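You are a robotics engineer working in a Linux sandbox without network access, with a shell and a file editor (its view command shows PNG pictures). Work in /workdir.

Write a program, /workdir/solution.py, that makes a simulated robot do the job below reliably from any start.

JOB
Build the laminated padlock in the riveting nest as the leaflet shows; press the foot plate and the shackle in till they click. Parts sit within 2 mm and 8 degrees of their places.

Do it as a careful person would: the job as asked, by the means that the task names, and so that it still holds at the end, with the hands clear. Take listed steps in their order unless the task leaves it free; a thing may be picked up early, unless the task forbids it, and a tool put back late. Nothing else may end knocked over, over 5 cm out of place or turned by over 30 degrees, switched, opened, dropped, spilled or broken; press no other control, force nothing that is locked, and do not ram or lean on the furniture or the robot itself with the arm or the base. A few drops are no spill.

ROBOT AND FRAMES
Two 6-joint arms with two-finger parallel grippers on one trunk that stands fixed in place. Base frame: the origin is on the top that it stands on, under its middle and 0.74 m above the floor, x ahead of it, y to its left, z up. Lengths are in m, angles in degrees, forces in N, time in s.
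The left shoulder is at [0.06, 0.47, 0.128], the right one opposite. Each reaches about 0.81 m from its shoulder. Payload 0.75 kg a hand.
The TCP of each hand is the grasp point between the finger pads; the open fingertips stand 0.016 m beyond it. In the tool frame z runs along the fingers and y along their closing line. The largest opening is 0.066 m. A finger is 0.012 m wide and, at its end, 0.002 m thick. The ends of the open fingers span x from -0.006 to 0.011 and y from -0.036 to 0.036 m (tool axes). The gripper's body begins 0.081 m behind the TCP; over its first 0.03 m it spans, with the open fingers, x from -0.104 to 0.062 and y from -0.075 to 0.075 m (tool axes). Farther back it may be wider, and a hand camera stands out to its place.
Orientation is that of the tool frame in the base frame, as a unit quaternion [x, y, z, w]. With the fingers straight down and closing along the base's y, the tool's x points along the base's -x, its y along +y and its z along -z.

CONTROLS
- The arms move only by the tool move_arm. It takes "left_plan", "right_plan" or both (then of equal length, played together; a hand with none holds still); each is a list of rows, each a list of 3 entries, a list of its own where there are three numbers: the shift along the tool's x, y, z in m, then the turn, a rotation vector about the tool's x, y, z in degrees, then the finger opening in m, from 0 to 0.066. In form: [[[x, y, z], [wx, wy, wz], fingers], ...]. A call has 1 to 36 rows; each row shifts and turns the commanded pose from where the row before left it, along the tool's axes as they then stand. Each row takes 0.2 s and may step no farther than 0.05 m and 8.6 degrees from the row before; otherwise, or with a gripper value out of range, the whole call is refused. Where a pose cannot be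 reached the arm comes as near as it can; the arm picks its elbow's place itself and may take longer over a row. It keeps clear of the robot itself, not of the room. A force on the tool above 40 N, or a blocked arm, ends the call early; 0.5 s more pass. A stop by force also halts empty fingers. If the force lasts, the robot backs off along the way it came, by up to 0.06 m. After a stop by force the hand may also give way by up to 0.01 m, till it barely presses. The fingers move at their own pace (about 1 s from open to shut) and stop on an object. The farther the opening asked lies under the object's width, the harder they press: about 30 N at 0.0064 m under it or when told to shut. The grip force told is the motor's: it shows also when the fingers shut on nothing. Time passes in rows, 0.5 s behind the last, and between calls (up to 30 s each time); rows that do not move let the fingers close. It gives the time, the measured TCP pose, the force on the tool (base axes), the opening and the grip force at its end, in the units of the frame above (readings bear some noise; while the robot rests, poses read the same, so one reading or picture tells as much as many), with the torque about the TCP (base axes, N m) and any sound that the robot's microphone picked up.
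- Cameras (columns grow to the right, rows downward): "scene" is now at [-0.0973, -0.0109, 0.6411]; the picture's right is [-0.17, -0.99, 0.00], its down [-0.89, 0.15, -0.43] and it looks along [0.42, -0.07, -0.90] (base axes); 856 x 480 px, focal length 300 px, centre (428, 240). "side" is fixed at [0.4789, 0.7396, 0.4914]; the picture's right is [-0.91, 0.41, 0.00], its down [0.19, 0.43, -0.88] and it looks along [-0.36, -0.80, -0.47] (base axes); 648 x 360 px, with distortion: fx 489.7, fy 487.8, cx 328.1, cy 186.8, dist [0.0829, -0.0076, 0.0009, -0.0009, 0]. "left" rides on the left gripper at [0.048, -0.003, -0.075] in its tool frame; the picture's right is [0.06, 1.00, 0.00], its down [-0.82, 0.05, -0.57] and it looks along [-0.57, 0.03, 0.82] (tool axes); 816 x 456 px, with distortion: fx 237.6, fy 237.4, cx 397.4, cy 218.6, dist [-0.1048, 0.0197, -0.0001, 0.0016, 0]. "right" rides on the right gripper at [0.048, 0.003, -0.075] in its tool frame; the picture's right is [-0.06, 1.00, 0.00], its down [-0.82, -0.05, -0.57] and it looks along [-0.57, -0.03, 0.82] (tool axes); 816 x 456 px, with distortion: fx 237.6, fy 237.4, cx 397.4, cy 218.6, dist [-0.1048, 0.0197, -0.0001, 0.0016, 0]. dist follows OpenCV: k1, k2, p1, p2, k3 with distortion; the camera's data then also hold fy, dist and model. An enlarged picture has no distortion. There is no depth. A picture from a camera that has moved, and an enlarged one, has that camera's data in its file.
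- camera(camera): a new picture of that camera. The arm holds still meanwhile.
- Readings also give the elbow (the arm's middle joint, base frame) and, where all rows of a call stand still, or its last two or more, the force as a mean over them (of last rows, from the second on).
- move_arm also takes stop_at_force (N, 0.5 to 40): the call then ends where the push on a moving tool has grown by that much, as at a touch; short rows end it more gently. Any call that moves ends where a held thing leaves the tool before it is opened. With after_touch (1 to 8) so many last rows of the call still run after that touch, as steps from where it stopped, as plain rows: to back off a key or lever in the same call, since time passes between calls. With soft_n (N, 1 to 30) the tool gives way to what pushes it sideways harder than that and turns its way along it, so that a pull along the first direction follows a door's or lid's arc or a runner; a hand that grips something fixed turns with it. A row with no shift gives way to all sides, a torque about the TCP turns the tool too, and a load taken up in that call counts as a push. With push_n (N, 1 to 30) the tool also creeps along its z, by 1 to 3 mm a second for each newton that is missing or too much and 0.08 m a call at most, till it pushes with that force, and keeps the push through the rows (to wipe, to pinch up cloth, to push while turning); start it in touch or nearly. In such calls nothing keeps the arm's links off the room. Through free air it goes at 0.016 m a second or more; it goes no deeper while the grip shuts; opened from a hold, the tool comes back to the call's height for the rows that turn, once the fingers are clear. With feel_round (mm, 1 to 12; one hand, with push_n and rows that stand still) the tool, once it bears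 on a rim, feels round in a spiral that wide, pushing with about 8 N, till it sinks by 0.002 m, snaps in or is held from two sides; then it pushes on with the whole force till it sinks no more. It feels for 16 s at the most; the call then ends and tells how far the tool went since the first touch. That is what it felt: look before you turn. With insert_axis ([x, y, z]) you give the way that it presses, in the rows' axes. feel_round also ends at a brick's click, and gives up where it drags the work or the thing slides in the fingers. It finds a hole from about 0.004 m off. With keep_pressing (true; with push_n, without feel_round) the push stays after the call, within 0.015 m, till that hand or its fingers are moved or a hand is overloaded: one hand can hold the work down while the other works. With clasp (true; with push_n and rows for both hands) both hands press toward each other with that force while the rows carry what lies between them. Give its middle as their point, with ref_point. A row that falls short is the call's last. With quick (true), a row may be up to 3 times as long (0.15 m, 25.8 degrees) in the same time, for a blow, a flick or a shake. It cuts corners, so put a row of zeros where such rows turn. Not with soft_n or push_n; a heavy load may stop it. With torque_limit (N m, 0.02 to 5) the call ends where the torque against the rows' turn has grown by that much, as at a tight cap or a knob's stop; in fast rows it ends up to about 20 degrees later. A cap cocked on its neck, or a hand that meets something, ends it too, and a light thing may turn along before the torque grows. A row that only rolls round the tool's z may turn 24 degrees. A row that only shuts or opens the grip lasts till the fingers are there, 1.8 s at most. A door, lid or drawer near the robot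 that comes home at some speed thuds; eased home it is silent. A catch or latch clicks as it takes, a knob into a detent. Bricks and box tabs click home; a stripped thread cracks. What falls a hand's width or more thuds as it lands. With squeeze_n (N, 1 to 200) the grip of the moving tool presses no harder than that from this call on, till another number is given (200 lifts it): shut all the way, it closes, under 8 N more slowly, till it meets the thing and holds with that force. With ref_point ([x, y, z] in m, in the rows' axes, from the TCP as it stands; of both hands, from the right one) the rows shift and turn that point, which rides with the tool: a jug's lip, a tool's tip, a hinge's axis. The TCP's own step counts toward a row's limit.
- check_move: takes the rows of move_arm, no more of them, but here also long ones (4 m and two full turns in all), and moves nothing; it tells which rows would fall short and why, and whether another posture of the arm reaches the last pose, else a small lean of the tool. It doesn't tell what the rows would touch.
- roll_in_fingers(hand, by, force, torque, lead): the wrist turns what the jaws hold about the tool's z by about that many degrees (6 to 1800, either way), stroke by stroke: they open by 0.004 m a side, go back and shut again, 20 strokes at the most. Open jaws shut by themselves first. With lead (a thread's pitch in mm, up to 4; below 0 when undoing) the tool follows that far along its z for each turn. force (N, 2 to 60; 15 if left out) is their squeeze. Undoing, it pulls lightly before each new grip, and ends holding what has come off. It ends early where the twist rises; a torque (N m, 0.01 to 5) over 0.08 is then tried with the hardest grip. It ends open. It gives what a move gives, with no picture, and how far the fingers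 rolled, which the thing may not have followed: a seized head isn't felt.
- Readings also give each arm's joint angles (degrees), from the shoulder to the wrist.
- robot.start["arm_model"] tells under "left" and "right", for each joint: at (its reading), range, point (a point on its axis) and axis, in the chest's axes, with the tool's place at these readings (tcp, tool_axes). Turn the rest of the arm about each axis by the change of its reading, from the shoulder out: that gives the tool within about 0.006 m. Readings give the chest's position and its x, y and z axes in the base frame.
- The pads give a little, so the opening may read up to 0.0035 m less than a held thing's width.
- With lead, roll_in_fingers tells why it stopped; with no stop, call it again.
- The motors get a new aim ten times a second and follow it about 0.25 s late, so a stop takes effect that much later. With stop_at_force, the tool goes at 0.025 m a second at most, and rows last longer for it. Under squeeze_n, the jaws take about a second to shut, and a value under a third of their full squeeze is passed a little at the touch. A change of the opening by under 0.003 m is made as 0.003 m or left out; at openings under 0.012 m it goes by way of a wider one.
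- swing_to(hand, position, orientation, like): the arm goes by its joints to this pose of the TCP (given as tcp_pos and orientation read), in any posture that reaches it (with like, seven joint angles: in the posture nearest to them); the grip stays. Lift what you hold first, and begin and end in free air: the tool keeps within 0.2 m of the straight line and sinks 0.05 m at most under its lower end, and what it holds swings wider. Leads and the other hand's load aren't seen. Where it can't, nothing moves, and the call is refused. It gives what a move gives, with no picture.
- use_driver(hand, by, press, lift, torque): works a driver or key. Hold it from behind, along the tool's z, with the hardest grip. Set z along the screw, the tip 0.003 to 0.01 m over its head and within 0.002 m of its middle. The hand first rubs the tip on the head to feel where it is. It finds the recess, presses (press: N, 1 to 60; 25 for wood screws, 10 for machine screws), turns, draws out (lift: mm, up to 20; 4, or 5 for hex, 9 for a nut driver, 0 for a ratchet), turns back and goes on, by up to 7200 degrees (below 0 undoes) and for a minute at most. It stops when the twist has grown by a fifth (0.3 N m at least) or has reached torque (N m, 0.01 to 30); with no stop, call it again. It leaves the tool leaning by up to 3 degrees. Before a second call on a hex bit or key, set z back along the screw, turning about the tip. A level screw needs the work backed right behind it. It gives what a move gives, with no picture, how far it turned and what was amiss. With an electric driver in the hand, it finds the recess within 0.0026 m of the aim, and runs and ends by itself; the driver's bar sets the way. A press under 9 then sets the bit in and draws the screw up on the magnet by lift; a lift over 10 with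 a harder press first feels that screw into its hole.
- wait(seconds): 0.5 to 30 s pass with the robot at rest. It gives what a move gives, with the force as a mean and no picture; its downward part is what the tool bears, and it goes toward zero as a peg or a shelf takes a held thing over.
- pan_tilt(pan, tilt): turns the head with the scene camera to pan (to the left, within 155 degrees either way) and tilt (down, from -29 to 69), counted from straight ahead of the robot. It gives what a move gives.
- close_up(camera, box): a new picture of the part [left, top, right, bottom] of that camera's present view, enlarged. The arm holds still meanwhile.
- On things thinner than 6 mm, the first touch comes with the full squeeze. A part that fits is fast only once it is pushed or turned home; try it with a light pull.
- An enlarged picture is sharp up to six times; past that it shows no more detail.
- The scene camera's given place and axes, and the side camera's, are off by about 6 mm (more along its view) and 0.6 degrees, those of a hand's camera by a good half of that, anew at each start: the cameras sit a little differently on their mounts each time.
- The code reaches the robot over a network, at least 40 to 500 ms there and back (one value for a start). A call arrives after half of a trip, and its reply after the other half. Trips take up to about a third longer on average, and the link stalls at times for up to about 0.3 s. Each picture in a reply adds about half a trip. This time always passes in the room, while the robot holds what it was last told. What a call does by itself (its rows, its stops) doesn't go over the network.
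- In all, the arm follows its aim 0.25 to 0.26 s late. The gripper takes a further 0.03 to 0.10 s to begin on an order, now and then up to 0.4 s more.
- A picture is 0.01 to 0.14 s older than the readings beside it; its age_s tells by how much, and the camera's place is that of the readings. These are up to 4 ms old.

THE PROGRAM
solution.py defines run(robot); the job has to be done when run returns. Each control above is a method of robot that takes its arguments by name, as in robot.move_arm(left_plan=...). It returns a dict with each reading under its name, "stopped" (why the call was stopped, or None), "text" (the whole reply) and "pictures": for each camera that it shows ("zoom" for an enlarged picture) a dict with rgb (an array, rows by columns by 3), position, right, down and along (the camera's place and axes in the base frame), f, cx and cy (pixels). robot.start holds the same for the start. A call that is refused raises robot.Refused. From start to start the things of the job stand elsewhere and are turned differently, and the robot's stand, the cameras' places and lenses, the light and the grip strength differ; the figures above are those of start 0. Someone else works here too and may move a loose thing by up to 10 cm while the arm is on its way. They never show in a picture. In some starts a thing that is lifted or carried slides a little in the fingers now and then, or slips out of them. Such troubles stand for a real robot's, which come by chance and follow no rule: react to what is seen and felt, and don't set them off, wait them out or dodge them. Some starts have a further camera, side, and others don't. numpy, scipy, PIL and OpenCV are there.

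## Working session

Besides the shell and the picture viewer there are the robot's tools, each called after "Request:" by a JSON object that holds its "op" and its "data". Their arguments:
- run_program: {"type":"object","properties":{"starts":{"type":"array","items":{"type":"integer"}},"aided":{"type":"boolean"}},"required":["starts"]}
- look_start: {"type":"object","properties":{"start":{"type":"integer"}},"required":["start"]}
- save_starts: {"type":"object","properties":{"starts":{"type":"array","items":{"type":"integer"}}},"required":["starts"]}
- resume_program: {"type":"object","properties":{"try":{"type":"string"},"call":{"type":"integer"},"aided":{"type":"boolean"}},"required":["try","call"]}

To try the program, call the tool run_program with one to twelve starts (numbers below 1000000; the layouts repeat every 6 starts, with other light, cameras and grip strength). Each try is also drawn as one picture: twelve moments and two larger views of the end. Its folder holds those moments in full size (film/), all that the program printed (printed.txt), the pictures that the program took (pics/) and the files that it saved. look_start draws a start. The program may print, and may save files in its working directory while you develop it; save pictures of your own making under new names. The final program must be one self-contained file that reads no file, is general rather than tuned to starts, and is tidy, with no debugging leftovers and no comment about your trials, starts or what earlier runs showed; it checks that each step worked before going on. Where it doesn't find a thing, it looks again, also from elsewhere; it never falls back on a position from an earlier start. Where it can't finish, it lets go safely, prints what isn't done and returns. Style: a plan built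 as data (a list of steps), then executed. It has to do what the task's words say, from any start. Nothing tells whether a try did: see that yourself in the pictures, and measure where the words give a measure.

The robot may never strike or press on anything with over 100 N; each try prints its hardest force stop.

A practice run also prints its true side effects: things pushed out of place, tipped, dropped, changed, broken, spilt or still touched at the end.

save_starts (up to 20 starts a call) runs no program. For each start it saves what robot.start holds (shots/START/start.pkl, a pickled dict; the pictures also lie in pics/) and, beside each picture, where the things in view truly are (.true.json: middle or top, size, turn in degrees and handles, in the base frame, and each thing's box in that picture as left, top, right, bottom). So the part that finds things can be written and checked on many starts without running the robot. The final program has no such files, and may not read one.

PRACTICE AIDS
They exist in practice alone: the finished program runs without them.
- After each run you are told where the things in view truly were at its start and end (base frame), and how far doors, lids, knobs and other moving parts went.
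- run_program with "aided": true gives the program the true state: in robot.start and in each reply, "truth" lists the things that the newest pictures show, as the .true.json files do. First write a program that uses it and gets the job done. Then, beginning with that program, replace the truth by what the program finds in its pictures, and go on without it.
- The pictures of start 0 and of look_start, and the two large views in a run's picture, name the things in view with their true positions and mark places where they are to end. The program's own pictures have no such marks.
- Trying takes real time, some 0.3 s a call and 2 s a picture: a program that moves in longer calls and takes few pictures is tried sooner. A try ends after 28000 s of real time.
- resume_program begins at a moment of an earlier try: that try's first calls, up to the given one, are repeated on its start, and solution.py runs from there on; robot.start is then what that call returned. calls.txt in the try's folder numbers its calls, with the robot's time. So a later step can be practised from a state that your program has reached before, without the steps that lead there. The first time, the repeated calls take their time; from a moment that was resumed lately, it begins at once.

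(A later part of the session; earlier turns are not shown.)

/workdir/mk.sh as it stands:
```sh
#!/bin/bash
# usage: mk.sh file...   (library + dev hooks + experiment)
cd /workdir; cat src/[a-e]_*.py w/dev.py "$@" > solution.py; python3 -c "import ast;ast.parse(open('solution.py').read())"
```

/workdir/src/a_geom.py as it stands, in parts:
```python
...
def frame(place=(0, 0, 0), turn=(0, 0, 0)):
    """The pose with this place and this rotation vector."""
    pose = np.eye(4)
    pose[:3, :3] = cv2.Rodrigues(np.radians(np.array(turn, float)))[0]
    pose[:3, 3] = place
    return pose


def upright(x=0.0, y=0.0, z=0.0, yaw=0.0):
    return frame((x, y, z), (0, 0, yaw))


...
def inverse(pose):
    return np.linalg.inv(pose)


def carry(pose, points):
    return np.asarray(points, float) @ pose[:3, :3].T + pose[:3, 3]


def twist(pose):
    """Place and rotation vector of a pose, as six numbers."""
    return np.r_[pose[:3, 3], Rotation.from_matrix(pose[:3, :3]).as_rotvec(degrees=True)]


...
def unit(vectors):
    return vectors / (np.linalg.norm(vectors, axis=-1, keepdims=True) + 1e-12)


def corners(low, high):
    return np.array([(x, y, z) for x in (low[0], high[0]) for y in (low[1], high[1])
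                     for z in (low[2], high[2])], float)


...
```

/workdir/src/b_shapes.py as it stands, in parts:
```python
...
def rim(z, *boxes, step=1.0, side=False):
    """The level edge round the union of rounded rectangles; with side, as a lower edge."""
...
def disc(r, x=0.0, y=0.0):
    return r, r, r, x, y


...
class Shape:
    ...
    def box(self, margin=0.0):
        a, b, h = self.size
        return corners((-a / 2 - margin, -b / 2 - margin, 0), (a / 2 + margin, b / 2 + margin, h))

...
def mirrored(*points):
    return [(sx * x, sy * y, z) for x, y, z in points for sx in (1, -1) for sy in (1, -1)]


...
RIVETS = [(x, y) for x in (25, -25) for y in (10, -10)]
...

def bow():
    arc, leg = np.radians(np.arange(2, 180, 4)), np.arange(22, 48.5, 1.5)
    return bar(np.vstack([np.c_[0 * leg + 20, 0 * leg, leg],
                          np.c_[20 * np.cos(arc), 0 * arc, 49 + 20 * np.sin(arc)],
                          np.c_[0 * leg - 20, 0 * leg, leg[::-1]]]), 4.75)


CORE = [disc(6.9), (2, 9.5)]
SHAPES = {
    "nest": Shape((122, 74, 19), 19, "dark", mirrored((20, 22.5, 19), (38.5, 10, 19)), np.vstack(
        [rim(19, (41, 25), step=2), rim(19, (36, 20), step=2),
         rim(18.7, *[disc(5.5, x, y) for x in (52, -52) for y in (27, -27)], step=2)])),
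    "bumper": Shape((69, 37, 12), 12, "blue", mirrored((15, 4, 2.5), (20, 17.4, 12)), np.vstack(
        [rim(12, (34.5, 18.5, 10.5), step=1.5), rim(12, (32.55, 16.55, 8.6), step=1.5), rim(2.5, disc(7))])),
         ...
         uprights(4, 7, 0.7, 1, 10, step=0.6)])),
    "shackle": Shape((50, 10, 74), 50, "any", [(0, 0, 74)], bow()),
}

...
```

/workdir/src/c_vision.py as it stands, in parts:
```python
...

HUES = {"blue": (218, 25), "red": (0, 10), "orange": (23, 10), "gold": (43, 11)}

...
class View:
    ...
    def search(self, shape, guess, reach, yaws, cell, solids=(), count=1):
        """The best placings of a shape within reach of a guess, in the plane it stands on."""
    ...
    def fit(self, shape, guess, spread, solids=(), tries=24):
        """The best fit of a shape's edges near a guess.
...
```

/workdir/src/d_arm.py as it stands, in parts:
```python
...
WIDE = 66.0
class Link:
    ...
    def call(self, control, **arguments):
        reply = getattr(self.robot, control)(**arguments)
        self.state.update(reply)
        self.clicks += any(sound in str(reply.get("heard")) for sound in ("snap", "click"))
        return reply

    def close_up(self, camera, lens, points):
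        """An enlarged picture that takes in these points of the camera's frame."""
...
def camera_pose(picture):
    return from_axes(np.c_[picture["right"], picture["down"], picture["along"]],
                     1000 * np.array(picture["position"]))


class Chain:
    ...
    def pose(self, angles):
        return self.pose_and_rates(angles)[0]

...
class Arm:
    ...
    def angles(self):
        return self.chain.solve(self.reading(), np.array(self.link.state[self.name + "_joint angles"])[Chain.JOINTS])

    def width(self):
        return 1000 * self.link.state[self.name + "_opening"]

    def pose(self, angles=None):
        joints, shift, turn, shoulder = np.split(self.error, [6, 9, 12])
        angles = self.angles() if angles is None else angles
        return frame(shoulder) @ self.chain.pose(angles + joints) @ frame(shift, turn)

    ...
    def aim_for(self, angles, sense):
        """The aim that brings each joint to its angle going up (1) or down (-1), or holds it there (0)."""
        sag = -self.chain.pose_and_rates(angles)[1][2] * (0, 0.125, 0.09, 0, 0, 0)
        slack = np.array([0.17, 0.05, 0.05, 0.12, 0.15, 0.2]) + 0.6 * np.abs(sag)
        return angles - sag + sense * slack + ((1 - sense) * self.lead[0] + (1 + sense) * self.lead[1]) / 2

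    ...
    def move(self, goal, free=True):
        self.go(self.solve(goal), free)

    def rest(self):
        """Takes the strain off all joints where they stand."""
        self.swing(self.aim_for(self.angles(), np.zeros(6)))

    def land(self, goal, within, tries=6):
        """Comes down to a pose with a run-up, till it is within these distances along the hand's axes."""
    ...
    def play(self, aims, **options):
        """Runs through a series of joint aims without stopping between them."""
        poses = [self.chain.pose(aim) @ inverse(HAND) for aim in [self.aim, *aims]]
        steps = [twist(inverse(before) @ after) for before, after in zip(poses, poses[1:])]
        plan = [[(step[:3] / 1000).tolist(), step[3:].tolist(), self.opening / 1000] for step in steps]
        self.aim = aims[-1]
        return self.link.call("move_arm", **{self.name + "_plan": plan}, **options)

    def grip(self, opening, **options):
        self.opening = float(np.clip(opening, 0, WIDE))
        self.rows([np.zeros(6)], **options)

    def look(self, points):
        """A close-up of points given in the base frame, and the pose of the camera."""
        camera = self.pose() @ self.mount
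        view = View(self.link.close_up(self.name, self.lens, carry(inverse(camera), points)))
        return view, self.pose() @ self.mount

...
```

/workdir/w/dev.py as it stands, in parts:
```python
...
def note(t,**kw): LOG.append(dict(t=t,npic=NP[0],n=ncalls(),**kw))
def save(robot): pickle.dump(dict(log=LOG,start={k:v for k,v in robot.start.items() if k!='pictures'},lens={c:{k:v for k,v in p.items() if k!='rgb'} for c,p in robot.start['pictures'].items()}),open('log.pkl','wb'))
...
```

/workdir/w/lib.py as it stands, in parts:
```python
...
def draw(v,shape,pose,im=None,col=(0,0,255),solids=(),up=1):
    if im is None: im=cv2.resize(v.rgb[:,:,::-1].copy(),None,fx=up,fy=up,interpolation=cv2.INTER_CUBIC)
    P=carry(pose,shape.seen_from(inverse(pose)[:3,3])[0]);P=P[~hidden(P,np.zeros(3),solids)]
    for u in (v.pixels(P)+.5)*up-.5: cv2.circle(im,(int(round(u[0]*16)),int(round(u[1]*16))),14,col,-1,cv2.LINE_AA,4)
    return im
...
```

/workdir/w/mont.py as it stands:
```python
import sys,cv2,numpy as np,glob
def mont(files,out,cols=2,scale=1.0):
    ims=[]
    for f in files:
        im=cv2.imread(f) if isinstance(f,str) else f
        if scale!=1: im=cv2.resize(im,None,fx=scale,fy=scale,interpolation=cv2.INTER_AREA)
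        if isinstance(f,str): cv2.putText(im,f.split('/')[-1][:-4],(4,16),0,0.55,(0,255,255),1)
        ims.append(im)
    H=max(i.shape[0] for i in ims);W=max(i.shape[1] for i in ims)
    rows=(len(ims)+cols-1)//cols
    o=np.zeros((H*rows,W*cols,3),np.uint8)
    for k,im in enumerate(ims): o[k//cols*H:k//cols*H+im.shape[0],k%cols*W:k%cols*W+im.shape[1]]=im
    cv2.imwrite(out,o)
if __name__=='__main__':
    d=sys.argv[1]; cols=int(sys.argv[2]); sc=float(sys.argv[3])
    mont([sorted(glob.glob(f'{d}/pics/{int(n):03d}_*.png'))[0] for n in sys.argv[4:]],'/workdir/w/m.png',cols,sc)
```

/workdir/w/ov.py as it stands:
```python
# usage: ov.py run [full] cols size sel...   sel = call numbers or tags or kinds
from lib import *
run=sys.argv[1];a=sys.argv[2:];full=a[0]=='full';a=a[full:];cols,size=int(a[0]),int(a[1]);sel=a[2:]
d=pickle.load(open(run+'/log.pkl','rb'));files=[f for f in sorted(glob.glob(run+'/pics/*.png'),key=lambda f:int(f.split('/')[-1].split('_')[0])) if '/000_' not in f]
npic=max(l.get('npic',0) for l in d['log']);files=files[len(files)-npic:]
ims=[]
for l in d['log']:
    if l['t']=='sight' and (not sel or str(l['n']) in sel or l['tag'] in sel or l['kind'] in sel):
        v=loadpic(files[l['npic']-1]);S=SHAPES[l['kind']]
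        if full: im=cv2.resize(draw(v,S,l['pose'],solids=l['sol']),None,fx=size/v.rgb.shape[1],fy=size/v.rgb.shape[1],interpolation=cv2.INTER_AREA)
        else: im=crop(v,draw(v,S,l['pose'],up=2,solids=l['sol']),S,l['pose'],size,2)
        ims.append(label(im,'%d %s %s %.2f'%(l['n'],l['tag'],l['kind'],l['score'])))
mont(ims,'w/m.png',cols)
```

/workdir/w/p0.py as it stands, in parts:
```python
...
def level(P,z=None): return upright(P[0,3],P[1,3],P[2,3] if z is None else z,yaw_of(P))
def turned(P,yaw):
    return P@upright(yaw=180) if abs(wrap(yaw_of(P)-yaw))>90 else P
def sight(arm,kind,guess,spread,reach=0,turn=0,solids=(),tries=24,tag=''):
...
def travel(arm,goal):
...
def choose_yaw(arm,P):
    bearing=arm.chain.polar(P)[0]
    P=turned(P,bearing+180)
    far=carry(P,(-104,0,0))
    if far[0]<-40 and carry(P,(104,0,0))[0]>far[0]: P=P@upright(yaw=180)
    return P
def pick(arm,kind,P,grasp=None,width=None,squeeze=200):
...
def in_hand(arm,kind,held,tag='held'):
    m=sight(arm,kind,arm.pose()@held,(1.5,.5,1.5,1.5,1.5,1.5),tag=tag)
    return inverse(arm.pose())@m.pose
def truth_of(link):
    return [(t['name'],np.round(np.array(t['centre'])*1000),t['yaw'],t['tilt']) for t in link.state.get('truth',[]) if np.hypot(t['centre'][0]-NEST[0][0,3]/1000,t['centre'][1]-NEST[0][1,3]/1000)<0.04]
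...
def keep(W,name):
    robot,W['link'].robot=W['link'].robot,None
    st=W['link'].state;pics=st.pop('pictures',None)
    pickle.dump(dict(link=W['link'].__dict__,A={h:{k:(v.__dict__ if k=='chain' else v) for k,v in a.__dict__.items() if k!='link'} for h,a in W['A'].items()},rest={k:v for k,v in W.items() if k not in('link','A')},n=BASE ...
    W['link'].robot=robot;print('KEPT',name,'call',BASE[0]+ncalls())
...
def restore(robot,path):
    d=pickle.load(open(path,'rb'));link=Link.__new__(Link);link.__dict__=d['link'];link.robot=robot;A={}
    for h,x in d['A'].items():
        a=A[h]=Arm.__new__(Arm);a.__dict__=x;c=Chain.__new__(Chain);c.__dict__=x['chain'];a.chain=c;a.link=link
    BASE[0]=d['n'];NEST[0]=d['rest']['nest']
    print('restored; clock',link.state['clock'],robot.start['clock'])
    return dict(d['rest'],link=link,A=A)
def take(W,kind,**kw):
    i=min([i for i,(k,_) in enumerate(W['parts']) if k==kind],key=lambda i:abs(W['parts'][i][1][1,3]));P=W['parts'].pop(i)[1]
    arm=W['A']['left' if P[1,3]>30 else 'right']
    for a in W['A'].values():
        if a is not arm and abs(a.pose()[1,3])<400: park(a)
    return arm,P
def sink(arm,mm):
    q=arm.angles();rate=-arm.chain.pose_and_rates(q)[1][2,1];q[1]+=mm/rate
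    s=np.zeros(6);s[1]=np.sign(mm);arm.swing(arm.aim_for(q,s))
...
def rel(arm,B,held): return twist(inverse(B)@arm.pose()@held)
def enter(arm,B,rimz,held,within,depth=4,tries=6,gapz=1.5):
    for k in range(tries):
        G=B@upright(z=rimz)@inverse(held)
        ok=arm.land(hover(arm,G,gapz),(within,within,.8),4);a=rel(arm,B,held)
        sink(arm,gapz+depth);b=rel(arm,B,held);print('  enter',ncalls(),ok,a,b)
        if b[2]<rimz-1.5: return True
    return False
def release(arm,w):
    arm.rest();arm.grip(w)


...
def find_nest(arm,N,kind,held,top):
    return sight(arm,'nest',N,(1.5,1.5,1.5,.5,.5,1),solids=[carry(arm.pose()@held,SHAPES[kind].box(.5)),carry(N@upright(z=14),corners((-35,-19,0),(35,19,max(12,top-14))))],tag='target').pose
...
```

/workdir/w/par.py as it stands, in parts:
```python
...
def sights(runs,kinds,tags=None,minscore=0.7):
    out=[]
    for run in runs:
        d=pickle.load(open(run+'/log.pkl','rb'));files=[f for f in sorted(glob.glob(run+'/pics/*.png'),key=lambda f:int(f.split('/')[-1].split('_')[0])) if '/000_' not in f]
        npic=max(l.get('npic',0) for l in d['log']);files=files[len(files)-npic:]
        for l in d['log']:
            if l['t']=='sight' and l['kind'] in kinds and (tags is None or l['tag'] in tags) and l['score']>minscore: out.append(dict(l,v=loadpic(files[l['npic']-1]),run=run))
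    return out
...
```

View /workdir/w/m.png

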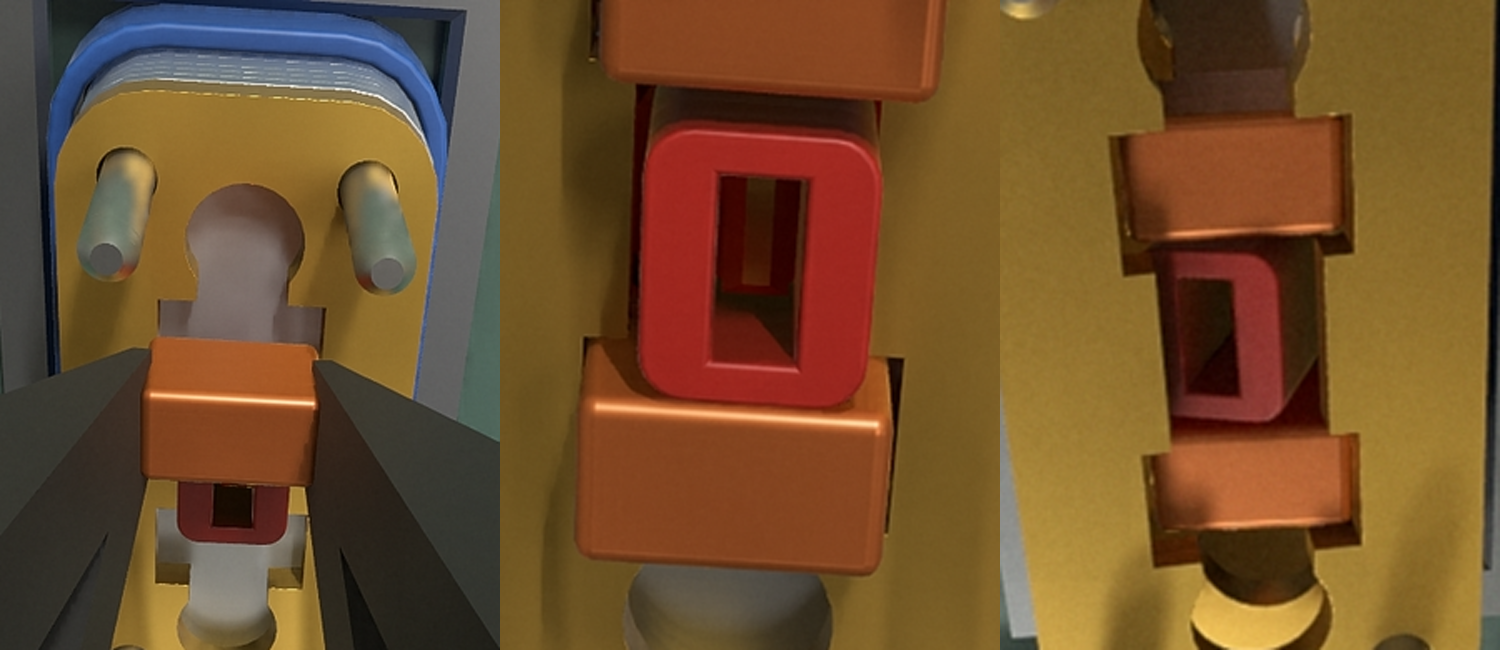

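```bash
cd /workdir && cat > w/e21.py <<'E'
def inspect(arm,B,tag):
    arm.move(B@upright(-44,0,30))
    S=SHAPES['latch plate'];view,cam=arm.look(carry(B,S.box(2)));ic=inverse(cam)
    inner=[carry(ic@B,corners((-15,-7.5,0),(15,7.5,11.5)))]
    m=view.fit(S,ic@B,(1,1,1.5,.7,.7,1),inner);P=m.pose
    note('sight',arm=arm.name,kind='latch plate',pose=P,score=m.score,sol=inner,camera=cam,tag=tag)
    out=[]
    tips=Shape((64,32,43),43,'grey',[],rim(43.4,*[disc(1.15,*at) for at in RIVETS],step=.3))
    R=view.fit(tips,P@upright(z=-20),(.7,.7,.3,.05,.05,1))
    print(tag,'rivets %.2f'%R.score,twist(inverse(R.pose@upright(z=20))@P)[[0,1,5]],end=' ')
    for k,x in(('cam',0),('dog',10.4),('dog',-10.4)):
        c=view.fit(SHAPES[k],P@upright(x=x),(.7,.7,.1,.1,.1,2))
        print(k,'%.2f'%c.score,twist(inverse(R.pose@upright(x,0,20))@c.pose)[[0,1,5]],end=' ')
    print()
    return level(cam@P)
def shake(arm,radius,turns=2):
    q=arm.angles();aims=[]
    for k in range(8*turns+1):
        a=k*np.pi/4
        s=np.array([np.cos(a),0,0,0,np.sin(a),0])*(k<8*turns)
        aims.append(arm.aim_for(q+s*radius*np.array([1/8.1,0,0,0,1/3.75,0]),s))
    arm.play(aims)
def run(robot):
    W=restore(robot,'/workdir/runs/025_start0/state_dogs.pkl');A=W['A'];B=W['B'];arm=A['left']
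    try:
        B=inspect(arm,B,'before')
        arm.grip(50);arm.land(B@upright(z=2),(.6,.5,.5),3);arm.rest();arm.grip(0,squeeze_n=10)
        print('gripped',arm.width(),twist(inverse(B)@arm.pose()))
        sink(arm,-1);print(twist(inverse(B)@arm.pose()))
        shake(arm,1.5);print(twist(inverse(B)@arm.pose()))
        release(arm,66);arm.move(B@upright(z=30))
        B=inspect(arm,B,'after')
        arm,P=take(W,'latch plate');N=turned(W['nest'],90*arm.side);kind='latch plate'
        held=pick(arm,kind,P)
        travel(arm,N);arm.move(N@upright(z=72)@inverse(held))
        held=in_hand(arm,kind,held)
        F=find_nest(arm,N,kind,held,47)
        W['F'],W['held']=F,held
        keep(W,'latch2hold')
        enter(arm,F,60,held,.7,5)
        for k in range(3):
            arm.move(F@upright(z=43)@inverse(held),False);print('  ',rel(arm,F,held))
            if rel(arm,F,held)[2]<44.5: break
            arm.move(F@upright(z=54)@inverse(held),False);print('  up',rel(arm,F,held))
        shake(arm,1.5);print(rel(arm,F,held))
        release(arm,66);arm.move(F@upright(z=66))
        inspect(arm,F@upright(z=40.5),'second')
        print(truth_of(W['link']))
    finally: save(robot)
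E
./mk.sh w/p0.py w/e21.py
```

```text
(no output)
```

Request:
{"op": "resume_program", "data": {"try": "runs/025_start0", "call": 350, "aided": true}}

```text
start 0: the program ran to its end; ended at 479 s after 46 calls; force stops 0; side effects: none; picture: runs/026_start0/film.png
truly, at the start (base frame, m): padlock bumper middle [0.198, 0.227, 0.006], turned 78.0 degrees; bore plate middle [0.025, -0.305, 0.02], turned 175.0 degrees; bore plate middle [0.034, -0.244, 0.02], turned 170.0 degrees; bore plate middle [0.043, -0.182, 0.02], turned 173.0 degrees; bore plate middle [0.052, -0.121, 0.02], turned 169.0 degrees; latch plate middle [0.26, -0.254, 0.02], turned -167.0 degrees; latch plate middle [0.25, -0.193, 0.02], turned -172.0 degrees; latch plate middle [0.24, -0.132, 0.02], turned -169.0 degrees; shackle plate middle [0.229, -0.071, 0.02], turned -173.0 degrees; shackle plate middle [0.219, -0.01, 0.02], turned -167.0 degrees; padlock core middle [0.198, 0.064, 0.011], turned 108.0 degrees; padlock cam middle [0.106, 0.221, 0.006], turned 103.0 degrees; locking dog middle [0.159, 0.305, 0.006], turned 73.0 degrees; locking dog middle [0.028, 0.297, 0.006], turned 61.0 degrees; riveted foot plate middle [0.304, 0.237, 0.022], turned 111.0 degrees; padlock shackle middle [0.025, 0.144, 0.043], turned 77.0 degrees
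truly, at the end (base frame, m): padlock bumper middle [0.105, 0.005, 0.02], turned 90.0 degrees; bore plate middle [0.106, 0.005, 0.035], turned -90.0 degrees; bore plate middle [0.106, 0.005, 0.031], turned -90.0 degrees; bore plate middle [0.106, 0.005, 0.027], turned -90.0 degrees; bore plate middle [0.105, 0.005, 0.023], turned -90.0 degrees; latch plate middle [0.26, -0.254, 0.02], turned -167.0 degrees; latch plate middle [0.106, 0.005, 0.043], turned -90.0 degrees; latch plate middle [0.106, 0.005, 0.039], turned -90.0 degrees; shackle plate middle [0.229, -0.071, 0.02], turned -173.0 degrees; shackle plate middle [0.219, -0.01, 0.02], turned -167.0 degrees; padlock core middle [0.106, 0.005, 0.031], turned 90.0 degrees; padlock cam middle [0.105, 0.005, 0.042], turned 90.0 degrees; locking dog middle [0.105, -0.005, 0.042], turned 90.0 degrees; locking dog middle [0.105, 0.016, 0.042], turned 90.0 degrees; riveted foot plate middle [0.105, 0.005, 0.038], turned 90.0 degrees; padlock shackle middle [0.025, 0.144, 0.043], turned 77.0 degrees
restored; clock 417.5 417.8
before rivets 0.76 [-0.06  0.14 -0.31] cam 0.76 [-0.4  -0.22 -0.16] dog 0.76 [ 0.33  0.29 -1.21] dog 0.85 [ 0.06  0.39 -0.08] 
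gripped 31.6 [ 0.24 -0.14  0.18  0.11 -0.12  0.27]
[ 0.1  -0.35  1.66  0.11  0.03  0.12]
[-0.86 -0.48  2.01  0.19  0.28  0.28]
after rivets 0.74 [ 0.14 -0.23 -0.04] cam 0.79 [-0.2  -0.02  0.  ] dog 0.76 [-0.1   0.19  0.07] dog 0.82 [ 0.02  0.07 -0.14] 
  22 far latch plate 0.89 [ 1.16  0.23  0.2   0.04 -0.23 -0.4 ]
  24 near latch plate 0.89 [-0.13  0.4   0.4   0.01 -0.28  0.  ]
  landed True [ 0.23 -0.17  0.22  0.   -0.01 -0.  ]
  gripped 30.8 30.4 [ 0.47 -0.18  0.01 -0.   -0.13 -0.  ]
  33 held latch plate 0.85 [-0.36  0.07 -0.55 -0.19 -0.06 -0.03]
  34 target nest 0.89 [-0.63 -0.18 -0.02  0.01  0.03  0.1 ]
KEPT latch2hold call 384
  enter 39 True [-0.13 -0.52 61.14  0.05  0.2  -0.13] [ 1.02  0.04 53.87 -0.05 -0.53 -0.25]
   [ 0.66  0.21 43.06 -0.01 -0.29 -0.14]
[ 0.33  0.91 43.07  0.08 -0.2  -0.3 ]
second rivets 0.36 [ 0.17 -0.13 -0.01] cam 0.75 [ 0.66 -0.29 -0.01] dog 0.63 [-0.18 -0.27  0.39] dog 0.64 [ 0.35  0.02 -0.95] 
[('padlock bumper', array([105.,   5.,  20.]), 90.0, 0), ('bore plate', array([106.,   5.,  35.]), -90.0, 0), ('bore plate', array([106.,   5.,  31.]), -90.0, 0), ('bore plate', array([106.,   5.,  27.]), -90.0, 0), ('bore plate', array([105.,   5.,  23.]), -90.0, 0), ('latch plate', array([106.,   5.,  43.]), -90.0, 0), ('latch plate', array([106.,   5.,  39.]), -90.0, 0), ('padlock core', array([106.,   5.,  31.]), 90.0, 0), ('padlock cam', array([105.,   5.,  42.]), 90.0, 0), ('locking dog', array([105.,  -5.,  42.]), 90.0, 0), ('locking dog', array([105.,  16.,  42.]), 90.0, 0), ('riveted foot plate', array([105.,   5.,  38.]), 90.0, 0)]
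```

```bash
cd /workdir && python3 w/ov.py runs/025_start0 full 2 816 166 168 180 181
```

```text
(no output)
```

View /workdir/w/m.png

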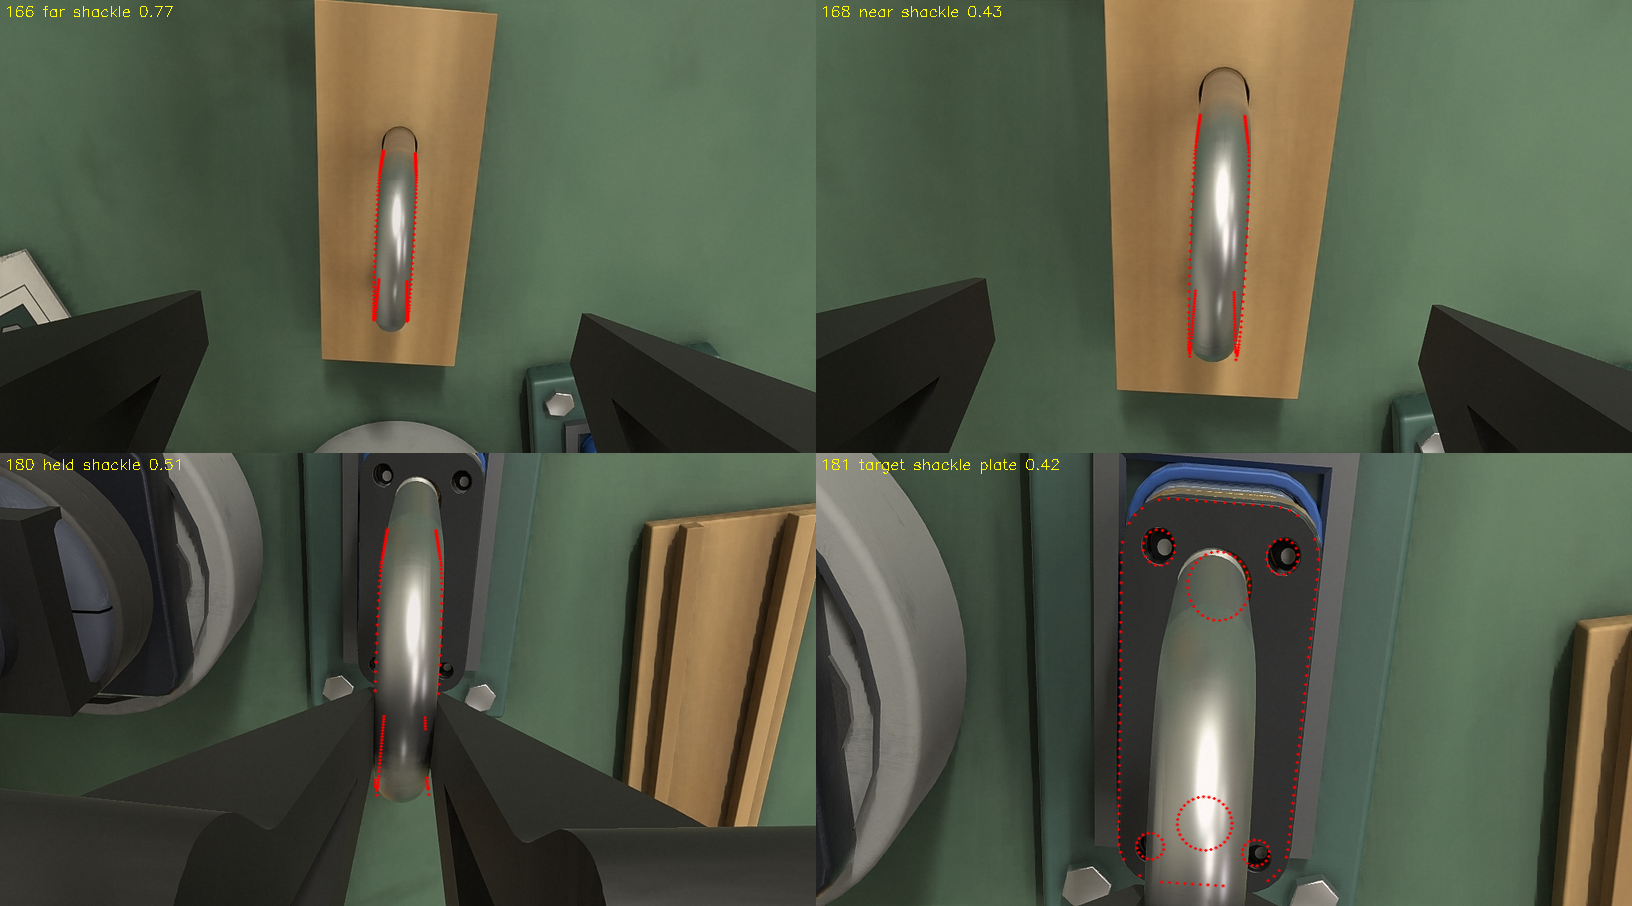

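```bash
cd /workdir && sed -n '1,/^def run/p' w/e21.py | head -n -1 > w/p1.py && cat >> w/p1.py <<'E'
def lay(W,arm,kind,F,held,z,square=False):
    enter(arm,F,60,held,.7,5)
    low=z+2.5 if square else z+1
    for k in range(3):
        arm.move(F@upright(z=low)@inverse(held),False);print('  ',low,rel(arm,F,held))
        if rel(arm,F,held)[2]<low+1.2: break
        arm.move(F@upright(z=55)@inverse(held),False);print('  up',rel(arm,F,held))
    if square: shake(arm,1.5)
    release(arm,66);arm.move(F@upright(z=66))
def plate2(W,kind,z):
    arm,P=take(W,kind);N=turned(W['nest'],90*arm.side)
    held=pick(arm,kind,P)
    travel(arm,N);arm.move(N@upright(z=72)@inverse(held))
    held=in_hand(arm,kind,held)
    F=find_nest(arm,N,kind,held,z)
    lay(W,arm,kind,F,held,z)
    sight(arm,kind,F@upright(z=z),(1,1,4,2,2,1),tag='placed')
    print(sorted(int(t[1][2]) for t in truth_of(W['link']) if 'plate' in t[0]))
E
cat > w/e22.py <<'E'
def run(robot):
    W=restore(robot,'/workdir/runs/026_start0/state_latch2hold.pkl');A=W['A'];arm=A['right']
    try:
        lay(W,arm,'latch plate',W['F'],W['held'],40.5,True)
        plate2(W,'latch plate',44.5);plate2(W,'shackle plate',48.5);plate2(W,'shackle plate',52.5)
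        keep(W,'plates')
        arm,P=take(W,'shackle');N=turned(W['nest'],90*arm.side)
        P=choose_yaw(arm,P);arm.grip(WIDE)
        for k,yaw in enumerate((60,-45)):
            G=P@upright(0,0,0,yaw)@upright(15,0,105)
            travel(arm,G)
            sight(arm,'shackle',P,(3,3,3,1.5,1.5,3),12,9,tag='yawed')
        held=pick(arm,'shackle',P,upright(0,0,62))
        arm.move(arm.pose()@upright(z=30),False);arm.move(level(arm.pose(),150))
        travel(arm,N@upright(z=150))
        held=in_hand(arm,'shackle',held);print('held',twist(held))
        arm.move(N@upright(z=66)@inverse(held))
        held=in_hand(arm,'shackle',held);print('held',twist(held))
        sight(arm,'nest',N,(1.5,1.5,1.5,.5,.5,1),tag='target')
        W['held']=held
        keep(W,'shhold')
        other=A['right'];G=upright(N[0,3]+120,N[1,3]-20,110,0)@frame(turn=(0,-20,0))
        lens=robot.start['pictures'].get('side') or W['link'].__dict__.get('x')
        W['link'].call('camera',camera='side')
        L=W['link'].state['pictures']['side']
        W['link'].close_up('side',L,carry(inverse(camera_pose(L))@N,corners((-35,-20,30),(35,20,140))))
    finally: save(robot)
E
./mk.sh w/p0.py w/p1.py w/e22.py
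```

```text
(no output)
```

Request:
{"op": "resume_program", "data": {"try": "runs/026_start0", "call": 384, "aided": true}}

```text
start 0: the program ran to its end; ended at 590 s after 110 calls; force stops 0; side effects: pad shackle is still touched; picture: runs/027_start0/film.png
truly, at the start (base frame, m): padlock bumper middle [0.198, 0.227, 0.006], turned 78.0 degrees; bore plate middle [0.025, -0.305, 0.02], turned 175.0 degrees; bore plate middle [0.034, -0.244, 0.02], turned 170.0 degrees; bore plate middle [0.043, -0.182, 0.02], turned 173.0 degrees; bore plate middle [0.052, -0.121, 0.02], turned 169.0 degrees; latch plate middle [0.26, -0.254, 0.02], turned -167.0 degrees; latch plate middle [0.25, -0.193, 0.02], turned -172.0 degrees; latch plate middle [0.24, -0.132, 0.02], turned -169.0 degrees; shackle plate middle [0.229, -0.071, 0.02], turned -173.0 degrees; shackle plate middle [0.219, -0.01, 0.02], turned -167.0 degrees; padlock core middle [0.198, 0.064, 0.011], turned 108.0 degrees; padlock cam middle [0.106, 0.221, 0.006], turned 103.0 degrees; locking dog middle [0.159, 0.305, 0.006], turned 73.0 degrees; locking dog middle [0.028, 0.297, 0.006], turned 61.0 degrees; riveted foot plate middle [0.304, 0.237, 0.022], turned 111.0 degrees; padlock shackle middle [0.025, 0.144, 0.043], turned 77.0 degrees
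truly, at the end (base frame, m): padlock bumper middle [0.105, 0.005, 0.02], turned 90.0 degrees; bore plate middle [0.105, 0.005, 0.035], turned -90.0 degrees; bore plate middle [0.105, 0.005, 0.031], turned -90.0 degrees; bore plate middle [0.105, 0.005, 0.027], turned -90.0 degrees; latch plate middle [0.106, 0.005, 0.047], turned -90.0 degrees; latch plate middle [0.105, 0.005, 0.043], turned -90.0 degrees; latch plate middle [0.105, 0.005, 0.039], turned -90.0 degrees; shackle plate middle [0.105, 0.004, 0.055], turned -90.0 degrees; shackle plate middle [0.105, 0.005, 0.051], turned -90.0 degrees; padlock core middle [0.105, 0.005, 0.031], turned 90.0 degrees; padlock cam middle [0.105, 0.004, 0.042], turned 90.0 degrees; locking dog middle [0.105, -0.006, 0.042], turned 90.0 degrees; locking dog middle [0.105, 0.015, 0.042], turned 90.0 degrees; riveted foot plate middle [0.105, 0.005, 0.038], turned 90.0 degrees; padlock shackle middle [0.104, 0.006, 0.102], turned 90.0 degrees; shackle stand middle [0.025, 0.145, 0.012], turned 77.0 degrees
h plate 0.90 [ 0.67 -0.47  0.71  0.04 -0.09 -0.26]
  13 near latch plate 0.89 [-0.08  0.86  0.42  0.02 -0.16 -0.29]
  landed True [ 0.17 -0.01 -0.03 -0.08 -0.01 -0.03]
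  gripped 30.8 29.4 [ 0.34 -0.05 -0.45 -0.2  -0.12  0.09]
  24 held latch plate 0.87 [-0.15  0.09 -0.83 -0.36  0.03  0.2 ]
  25 target nest 0.89 [-0.19 -0.03 -0.22  0.    0.04 -0.01]
  enter 28 True [ 0.18 -0.39 60.95 -0.08  0.13  0.12] [ 0.94 -0.17 54.26 -0.33 -0.6  -0.01]
   45.5 [ 0.35  0.51 44.91  0.12 -0.11  0.1 ]
  33 placed latch plate 0.86 [ 0.25  0.44 -0.08 -0.07 -0.    0.02]
[23, 27, 31, 35, 38, 39, 43, 47]
  36 far shackle plate 0.84 [ 0.95 -0.2  -0.67  0.1  -0.14 -0.13]
  38 near shackle plate 0.79 [-0.14  0.01  0.85  0.   -0.1  -0.24]
  landed True [-0.12 -0.29 -0.04 -0.08  0.18  0.02]
  gripped 30.8 29.8 [ 0.19 -0.43 -0.06 -0.09  0.07  0.14]
  47 held shackle plate 0.81 [ 0.13  0.09 -1.31 -0.1  -0.14 -0.03]
  48 target nest 0.84 [-0.06 -0.08 -0.77 -0.    0.02 -0.08]
  enter 51 True [-0.12 -0.02 60.85  0.23  0.12  0.09] [ 0.65  0.07 54.54 -0.1  -0.54  0.12]
   49.5 [ 0.23  0.09 48.53  0.04 -0.19 -0.29]
  56 placed shackle plate 0.77 [ 0.07  0.11  0.32 -0.14 -0.36 -0.3 ]
[23, 27, 31, 35, 38, 39, 43, 47, 51]
  59 far shackle plate 0.84 [ 0.15  0.54 -0.69 -0.04 -0.07 -0.33]
  61 near shackle plate 0.78 [ 0.59 -0.1  -0.12 -0.01 -0.14  0.03]
  landed True [-0.14 -0.27  0.04 -0.01 -0.24  0.01]
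  gripped 30.8 30.2 [ 0.16  0.81 -0.03  0.33 -0.36 -0.11]
  72 held shackle plate 0.83 [-0.26  0.08 -0.54  0.   -0.04 -0.44]
  73 target nest 0.87 [-0.02  0.04 -0.52 -0.01  0.03 -0.02]
  enter 78 True [-0.33  0.58 60.78  0.02  0.23  0.34] [ 0.59  0.01 53.89 -0.15 -0.42  0.21]
   53.5 [ 0.51  0.12 53.61  0.01 -0.24 -0.26]
  83 placed shackle plate 0.82 [ 0.52  0.15  0.09 -0.27 -0.16 -0.17]
[23, 27, 31, 35, 38, 39, 43, 47, 51, 55]
KEPT plates call 467
  89 yawed shackle 0.81 [ 0.96  1.08 -2.37  0.49 -0.18 -0.14]
  91 yawed shackle 0.80 [ 0.53  0.96 -1.64 -0.22  0.   -0.06]
  93 far shackle 0.76 [-0.48  1.38 -0.44  0.14  0.15  0.05]
  95 near shackle 0.39 [-2.57 -0.83  0.07 -0.14  0.05  1.04]
  landed True [-0.56  0.24 -0.36 -0.31 -0.18  0.12]
  gripped 9.0 30.2 [-0.02  0.52 -0.64 -0.38 -0.26  0.28]
  105 held shackle 0.58 [ 1.73 -0.15 -0.24 -0.59  1.13  0.26]
held [  1.47  -0.27 -61.62  -0.2    1.39  -0.01]
  107 held shackle 0.77 [ 0.83  0.16 -0.43  0.2   0.41  0.46]
held [  2.28  -0.11 -62.06   0.     1.8    0.45]
  108 target nest 0.82 [-0.01  0.21 -0.29  0.    0.03 -0.04]
KEPT shhold call 492
```

```bash
cd /workdir && ls runs/027_start0/pics | grep png | tail -9 | tr '\n' ' '; python3 - <<'E'
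import sys;sys.path.insert(0,'w')
from mont import mont;import glob
f=sorted(glob.glob('runs/027_start0/pics/*.png'))[-9:]
mont([f[0],f[1],f[5],f[8]],'w/m.png',2)
E
```

```text
523_zoom.png 525_zoom.png 527_zoom.png 530_zoom.png 540_zoom.png 542_zoom.png 543_zoom.png 544_side.png 545_zoom.png 
```

View /workdir/w/m.png

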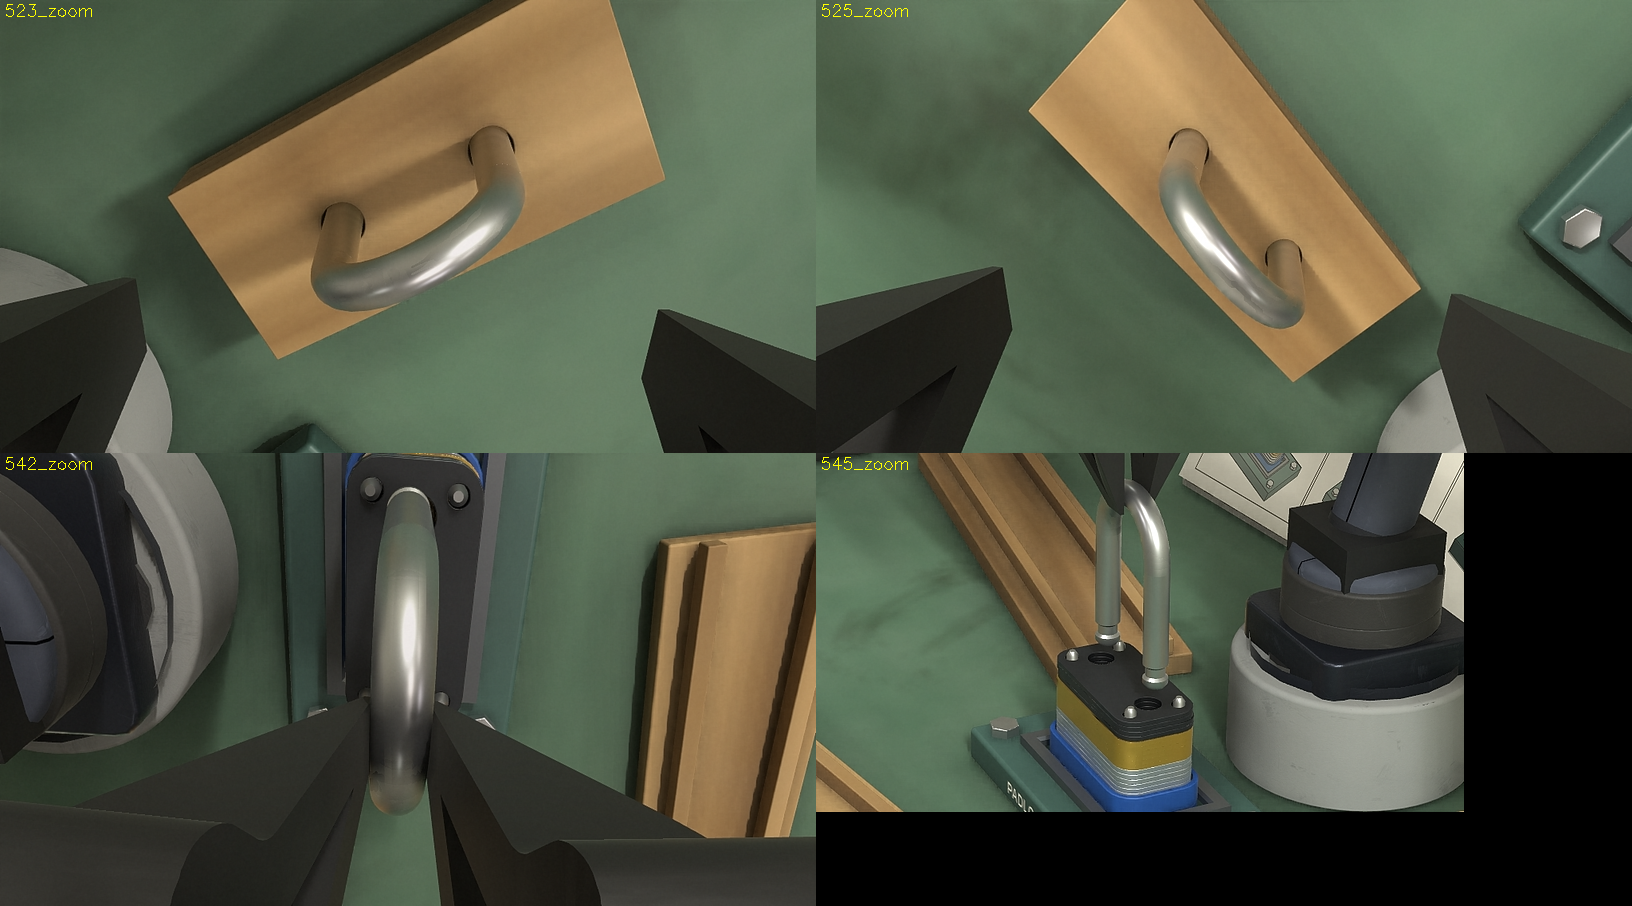

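```bash
cd /workdir && cat w/par.py; python3 - <<'E'
import cv2,numpy as np
a=cv2.imread('runs/027_start0/pics/545_zoom.png')[140:280,230:390];b=cv2.imread('runs/027_start0/pics/543_zoom.png');c=cv2.imread('runs/027_start0/pics/542_zoom.png')[0:140,330:490]
cv2.imwrite('w/m.png',np.hstack([cv2.resize(x,(640,560),interpolation=cv2.INTER_CUBIC) for x in(a,c)]))
E
```

```text
# parameter fitting of shapes on logged sightings
from lib import *
from scipy.optimize import minimize
def sights(runs,kinds,tags=None,minscore=0.7):
    out=[]
    for run in runs:
        d=pickle.load(open(run+'/log.pkl','rb'));files=[f for f in sorted(glob.glob(run+'/pics/*.png'),key=lambda f:int(f.split('/')[-1].split('_')[0])) if '/000_' not in f]
        npic=max(l.get('npic',0) for l in d['log']);files=files[len(files)-npic:]
        for l in d['log']:
            if l['t']=='sight' and l['kind'] in kinds and (tags is None or l['tag'] in tags) and l['score']>minscore: out.append(dict(l,v=loadpic(files[l['npic']-1]),run=run))
    return out
def resp(O,E):
    tot=[];S=Shape((1,1,1),0,'dark',[],E)
    for o in O:
        v,P=o['v'],o['pose']
        p,al=S.seen_from(inverse(P)[:3,3]);seen=carry(P,p);k=v.inside(v.pixels(seen))
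        if o.get('occl'): k&=~hidden(seen,np.zeros(3),o['sol'])
        if k.sum()<4: continue
        px=v.pixels(seen[k]);n=unit(v.pixels(carry(P,p[k]+.01*al[k]))-px)[:,::-1]*(1,-1)
        g=np.linalg.norm(v.sample(v.tone,(px+n*.7)[None])-v.sample(v.tone,(px-n*.7)[None]),axis=2)[0]
        tot.append(np.mean(np.sqrt(g)))
    return np.mean(tot)
def opt(O,name,f,x0,st,n=3):
    rng=np.random.default_rng(0);st=np.array(st,float);res=[]
    for t in range(n):
        x=np.array(x0)+rng.normal(size=len(x0))*st*(t>0)
        r=minimize(lambda x:-resp(O,f(*x)),x,method='Nelder-Mead',options=dict(initial_simplex=np.vstack([x,x+np.diag(st)]),xatol=.02,fatol=1e-3,maxfev=140))
        res.append('%s %.2f'%(r.x,-r.fun))
    print(name,' | '.join(res))
```

View /workdir/w/m.png

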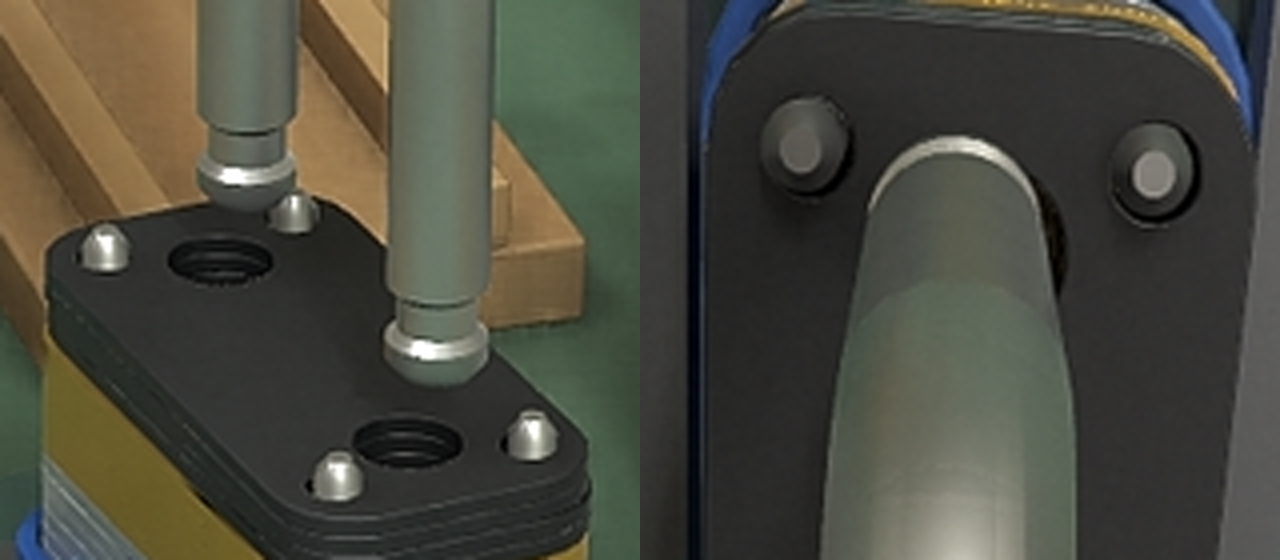

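```bash
cd /workdir && python3 - <<'E'
import re
s=open('src/b_shapes.py').read()
old=s[s.index('def bow():'):s.index('CORE = [')]
new='''class Bow(Shape):
    """The shackle: a bent round bar from some height up, with plain edges about it."""

    def __init__(self, size, level, colour, spots, edges, low, r=4.75, bend=49.0):
        super().__init__(size, level, colour, spots, edges)
        arc, leg = np.radians(np.arange(2, 180, 4)), np.arange(low, bend, 3.0)
        self.r, self.path = r, np.vstack([np.c_[0 * leg + 20, 0 * leg, leg],
                                          np.c_[20 * np.cos(arc), 0 * arc, bend + 20 * np.sin(arc)],
                                          np.c_[0 * leg - 20, 0 * leg, leg][::-1]])
        outward = np.cross((0, -1, 0), -unit(np.gradient(self.path, axis=0)))
        around = np.radians(np.arange(0, 360, 4))[:, None, None]
        self.normals = np.cos(around) * outward + np.sin(around) * np.array([0, 1, 0])

    def seen_from(self, eye):
        skin = self.path + self.r * self.normals
        sight = unit(eye - skin)
        grazed = np.abs((sight * self.normals).sum(axis=2)) < 0.035
        points, along = (np.vstack(pair) for pair in zip(
            super().seen_from(eye), (skin[grazed], np.cross(self.normals, sight)[grazed])))
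        passes = np.linalg.norm(np.cross(self.path - points[:, None], unit(eye - points)[:, None]), axis=2)
        free = passes.min(axis=1) > self.r - 0.15
        return points[free], along[free]


'''
s=s.replace(old,new)
s=s.replace('''    "shackle": Shape((50, 10, 74), 50, "any", [(0, 0, 74)], bow()),
''','''    "shackle": Bow((50, 10, 74), 50, "any", [(0, 0, 74)], rim(3.3, disc(4.75, 20), disc(4.75, -20), step=0.4), 10),
    "stand": Bow((90, 40, 74), 18, "wood", mirrored((35, 12, 18), (5, 14, 18)), rim(18, (45, 20), step=1.5), 19),
''')
open('src/b_shapes.py','w').write(s)
s=open('src/c_vision.py').read()
s=s.replace('"gold": (43, 11)}','"gold": (43, 11), "wood": (33, 12)}')
open('src/c_vision.py','w').write(s)
E
cat > w/t16.py <<'E'
from par import *
O=sights(['runs/027_start0','runs/025_start0'],['shackle'],None,0)
ims=[]
for o in O:
    k='shackle' if o['tag']=='held' else 'stand'
    v=o['v'];S=SHAPES[k]
    g=o['guess']
    if k=='stand': g=v.search(S,g,8,np.arange(-6,7,3),1.0,o['sol'])[0].pose
    m=v.fit(S,g,(3,3,3,1.5,1.5,3) if k=='stand' else (2,.5,1.5,1.5,1.5,1.5),o['sol'])
    print(o['run'][5:8],o['n'],o['tag'],'%.2f'%m.score,twist(o['camera']@m.pose) if k=='stand' else twist(inverse(o['hand'])@o['camera']@m.pose))
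    o['pose']=m.pose;o['k']=k
    ims.append(cv2.resize(draw(v,S,m.pose,solids=o['sol']),None,fx=.65,fy=.65,interpolation=cv2.INTER_AREA))
mont(ims,'w/m.png',3)
E
cd /workdir && PYTHONPATH=w python3 w/t16.py
```

```text
Traceback (most recent call last):
  File "/workdir/w/t16.py", line 1, in <module>
    from par import *
  File "/workdir/w/par.py", line 2, in <module>
    from lib import *
  File "/workdir/w/lib.py", line 3, in <module>
    from mont import mont
  File "/workdir/w/mont.py", line 1, in <module>
    import sys,cv2,numpy as np,glob
ModuleNotFoundError: No module named 'cv2'
```

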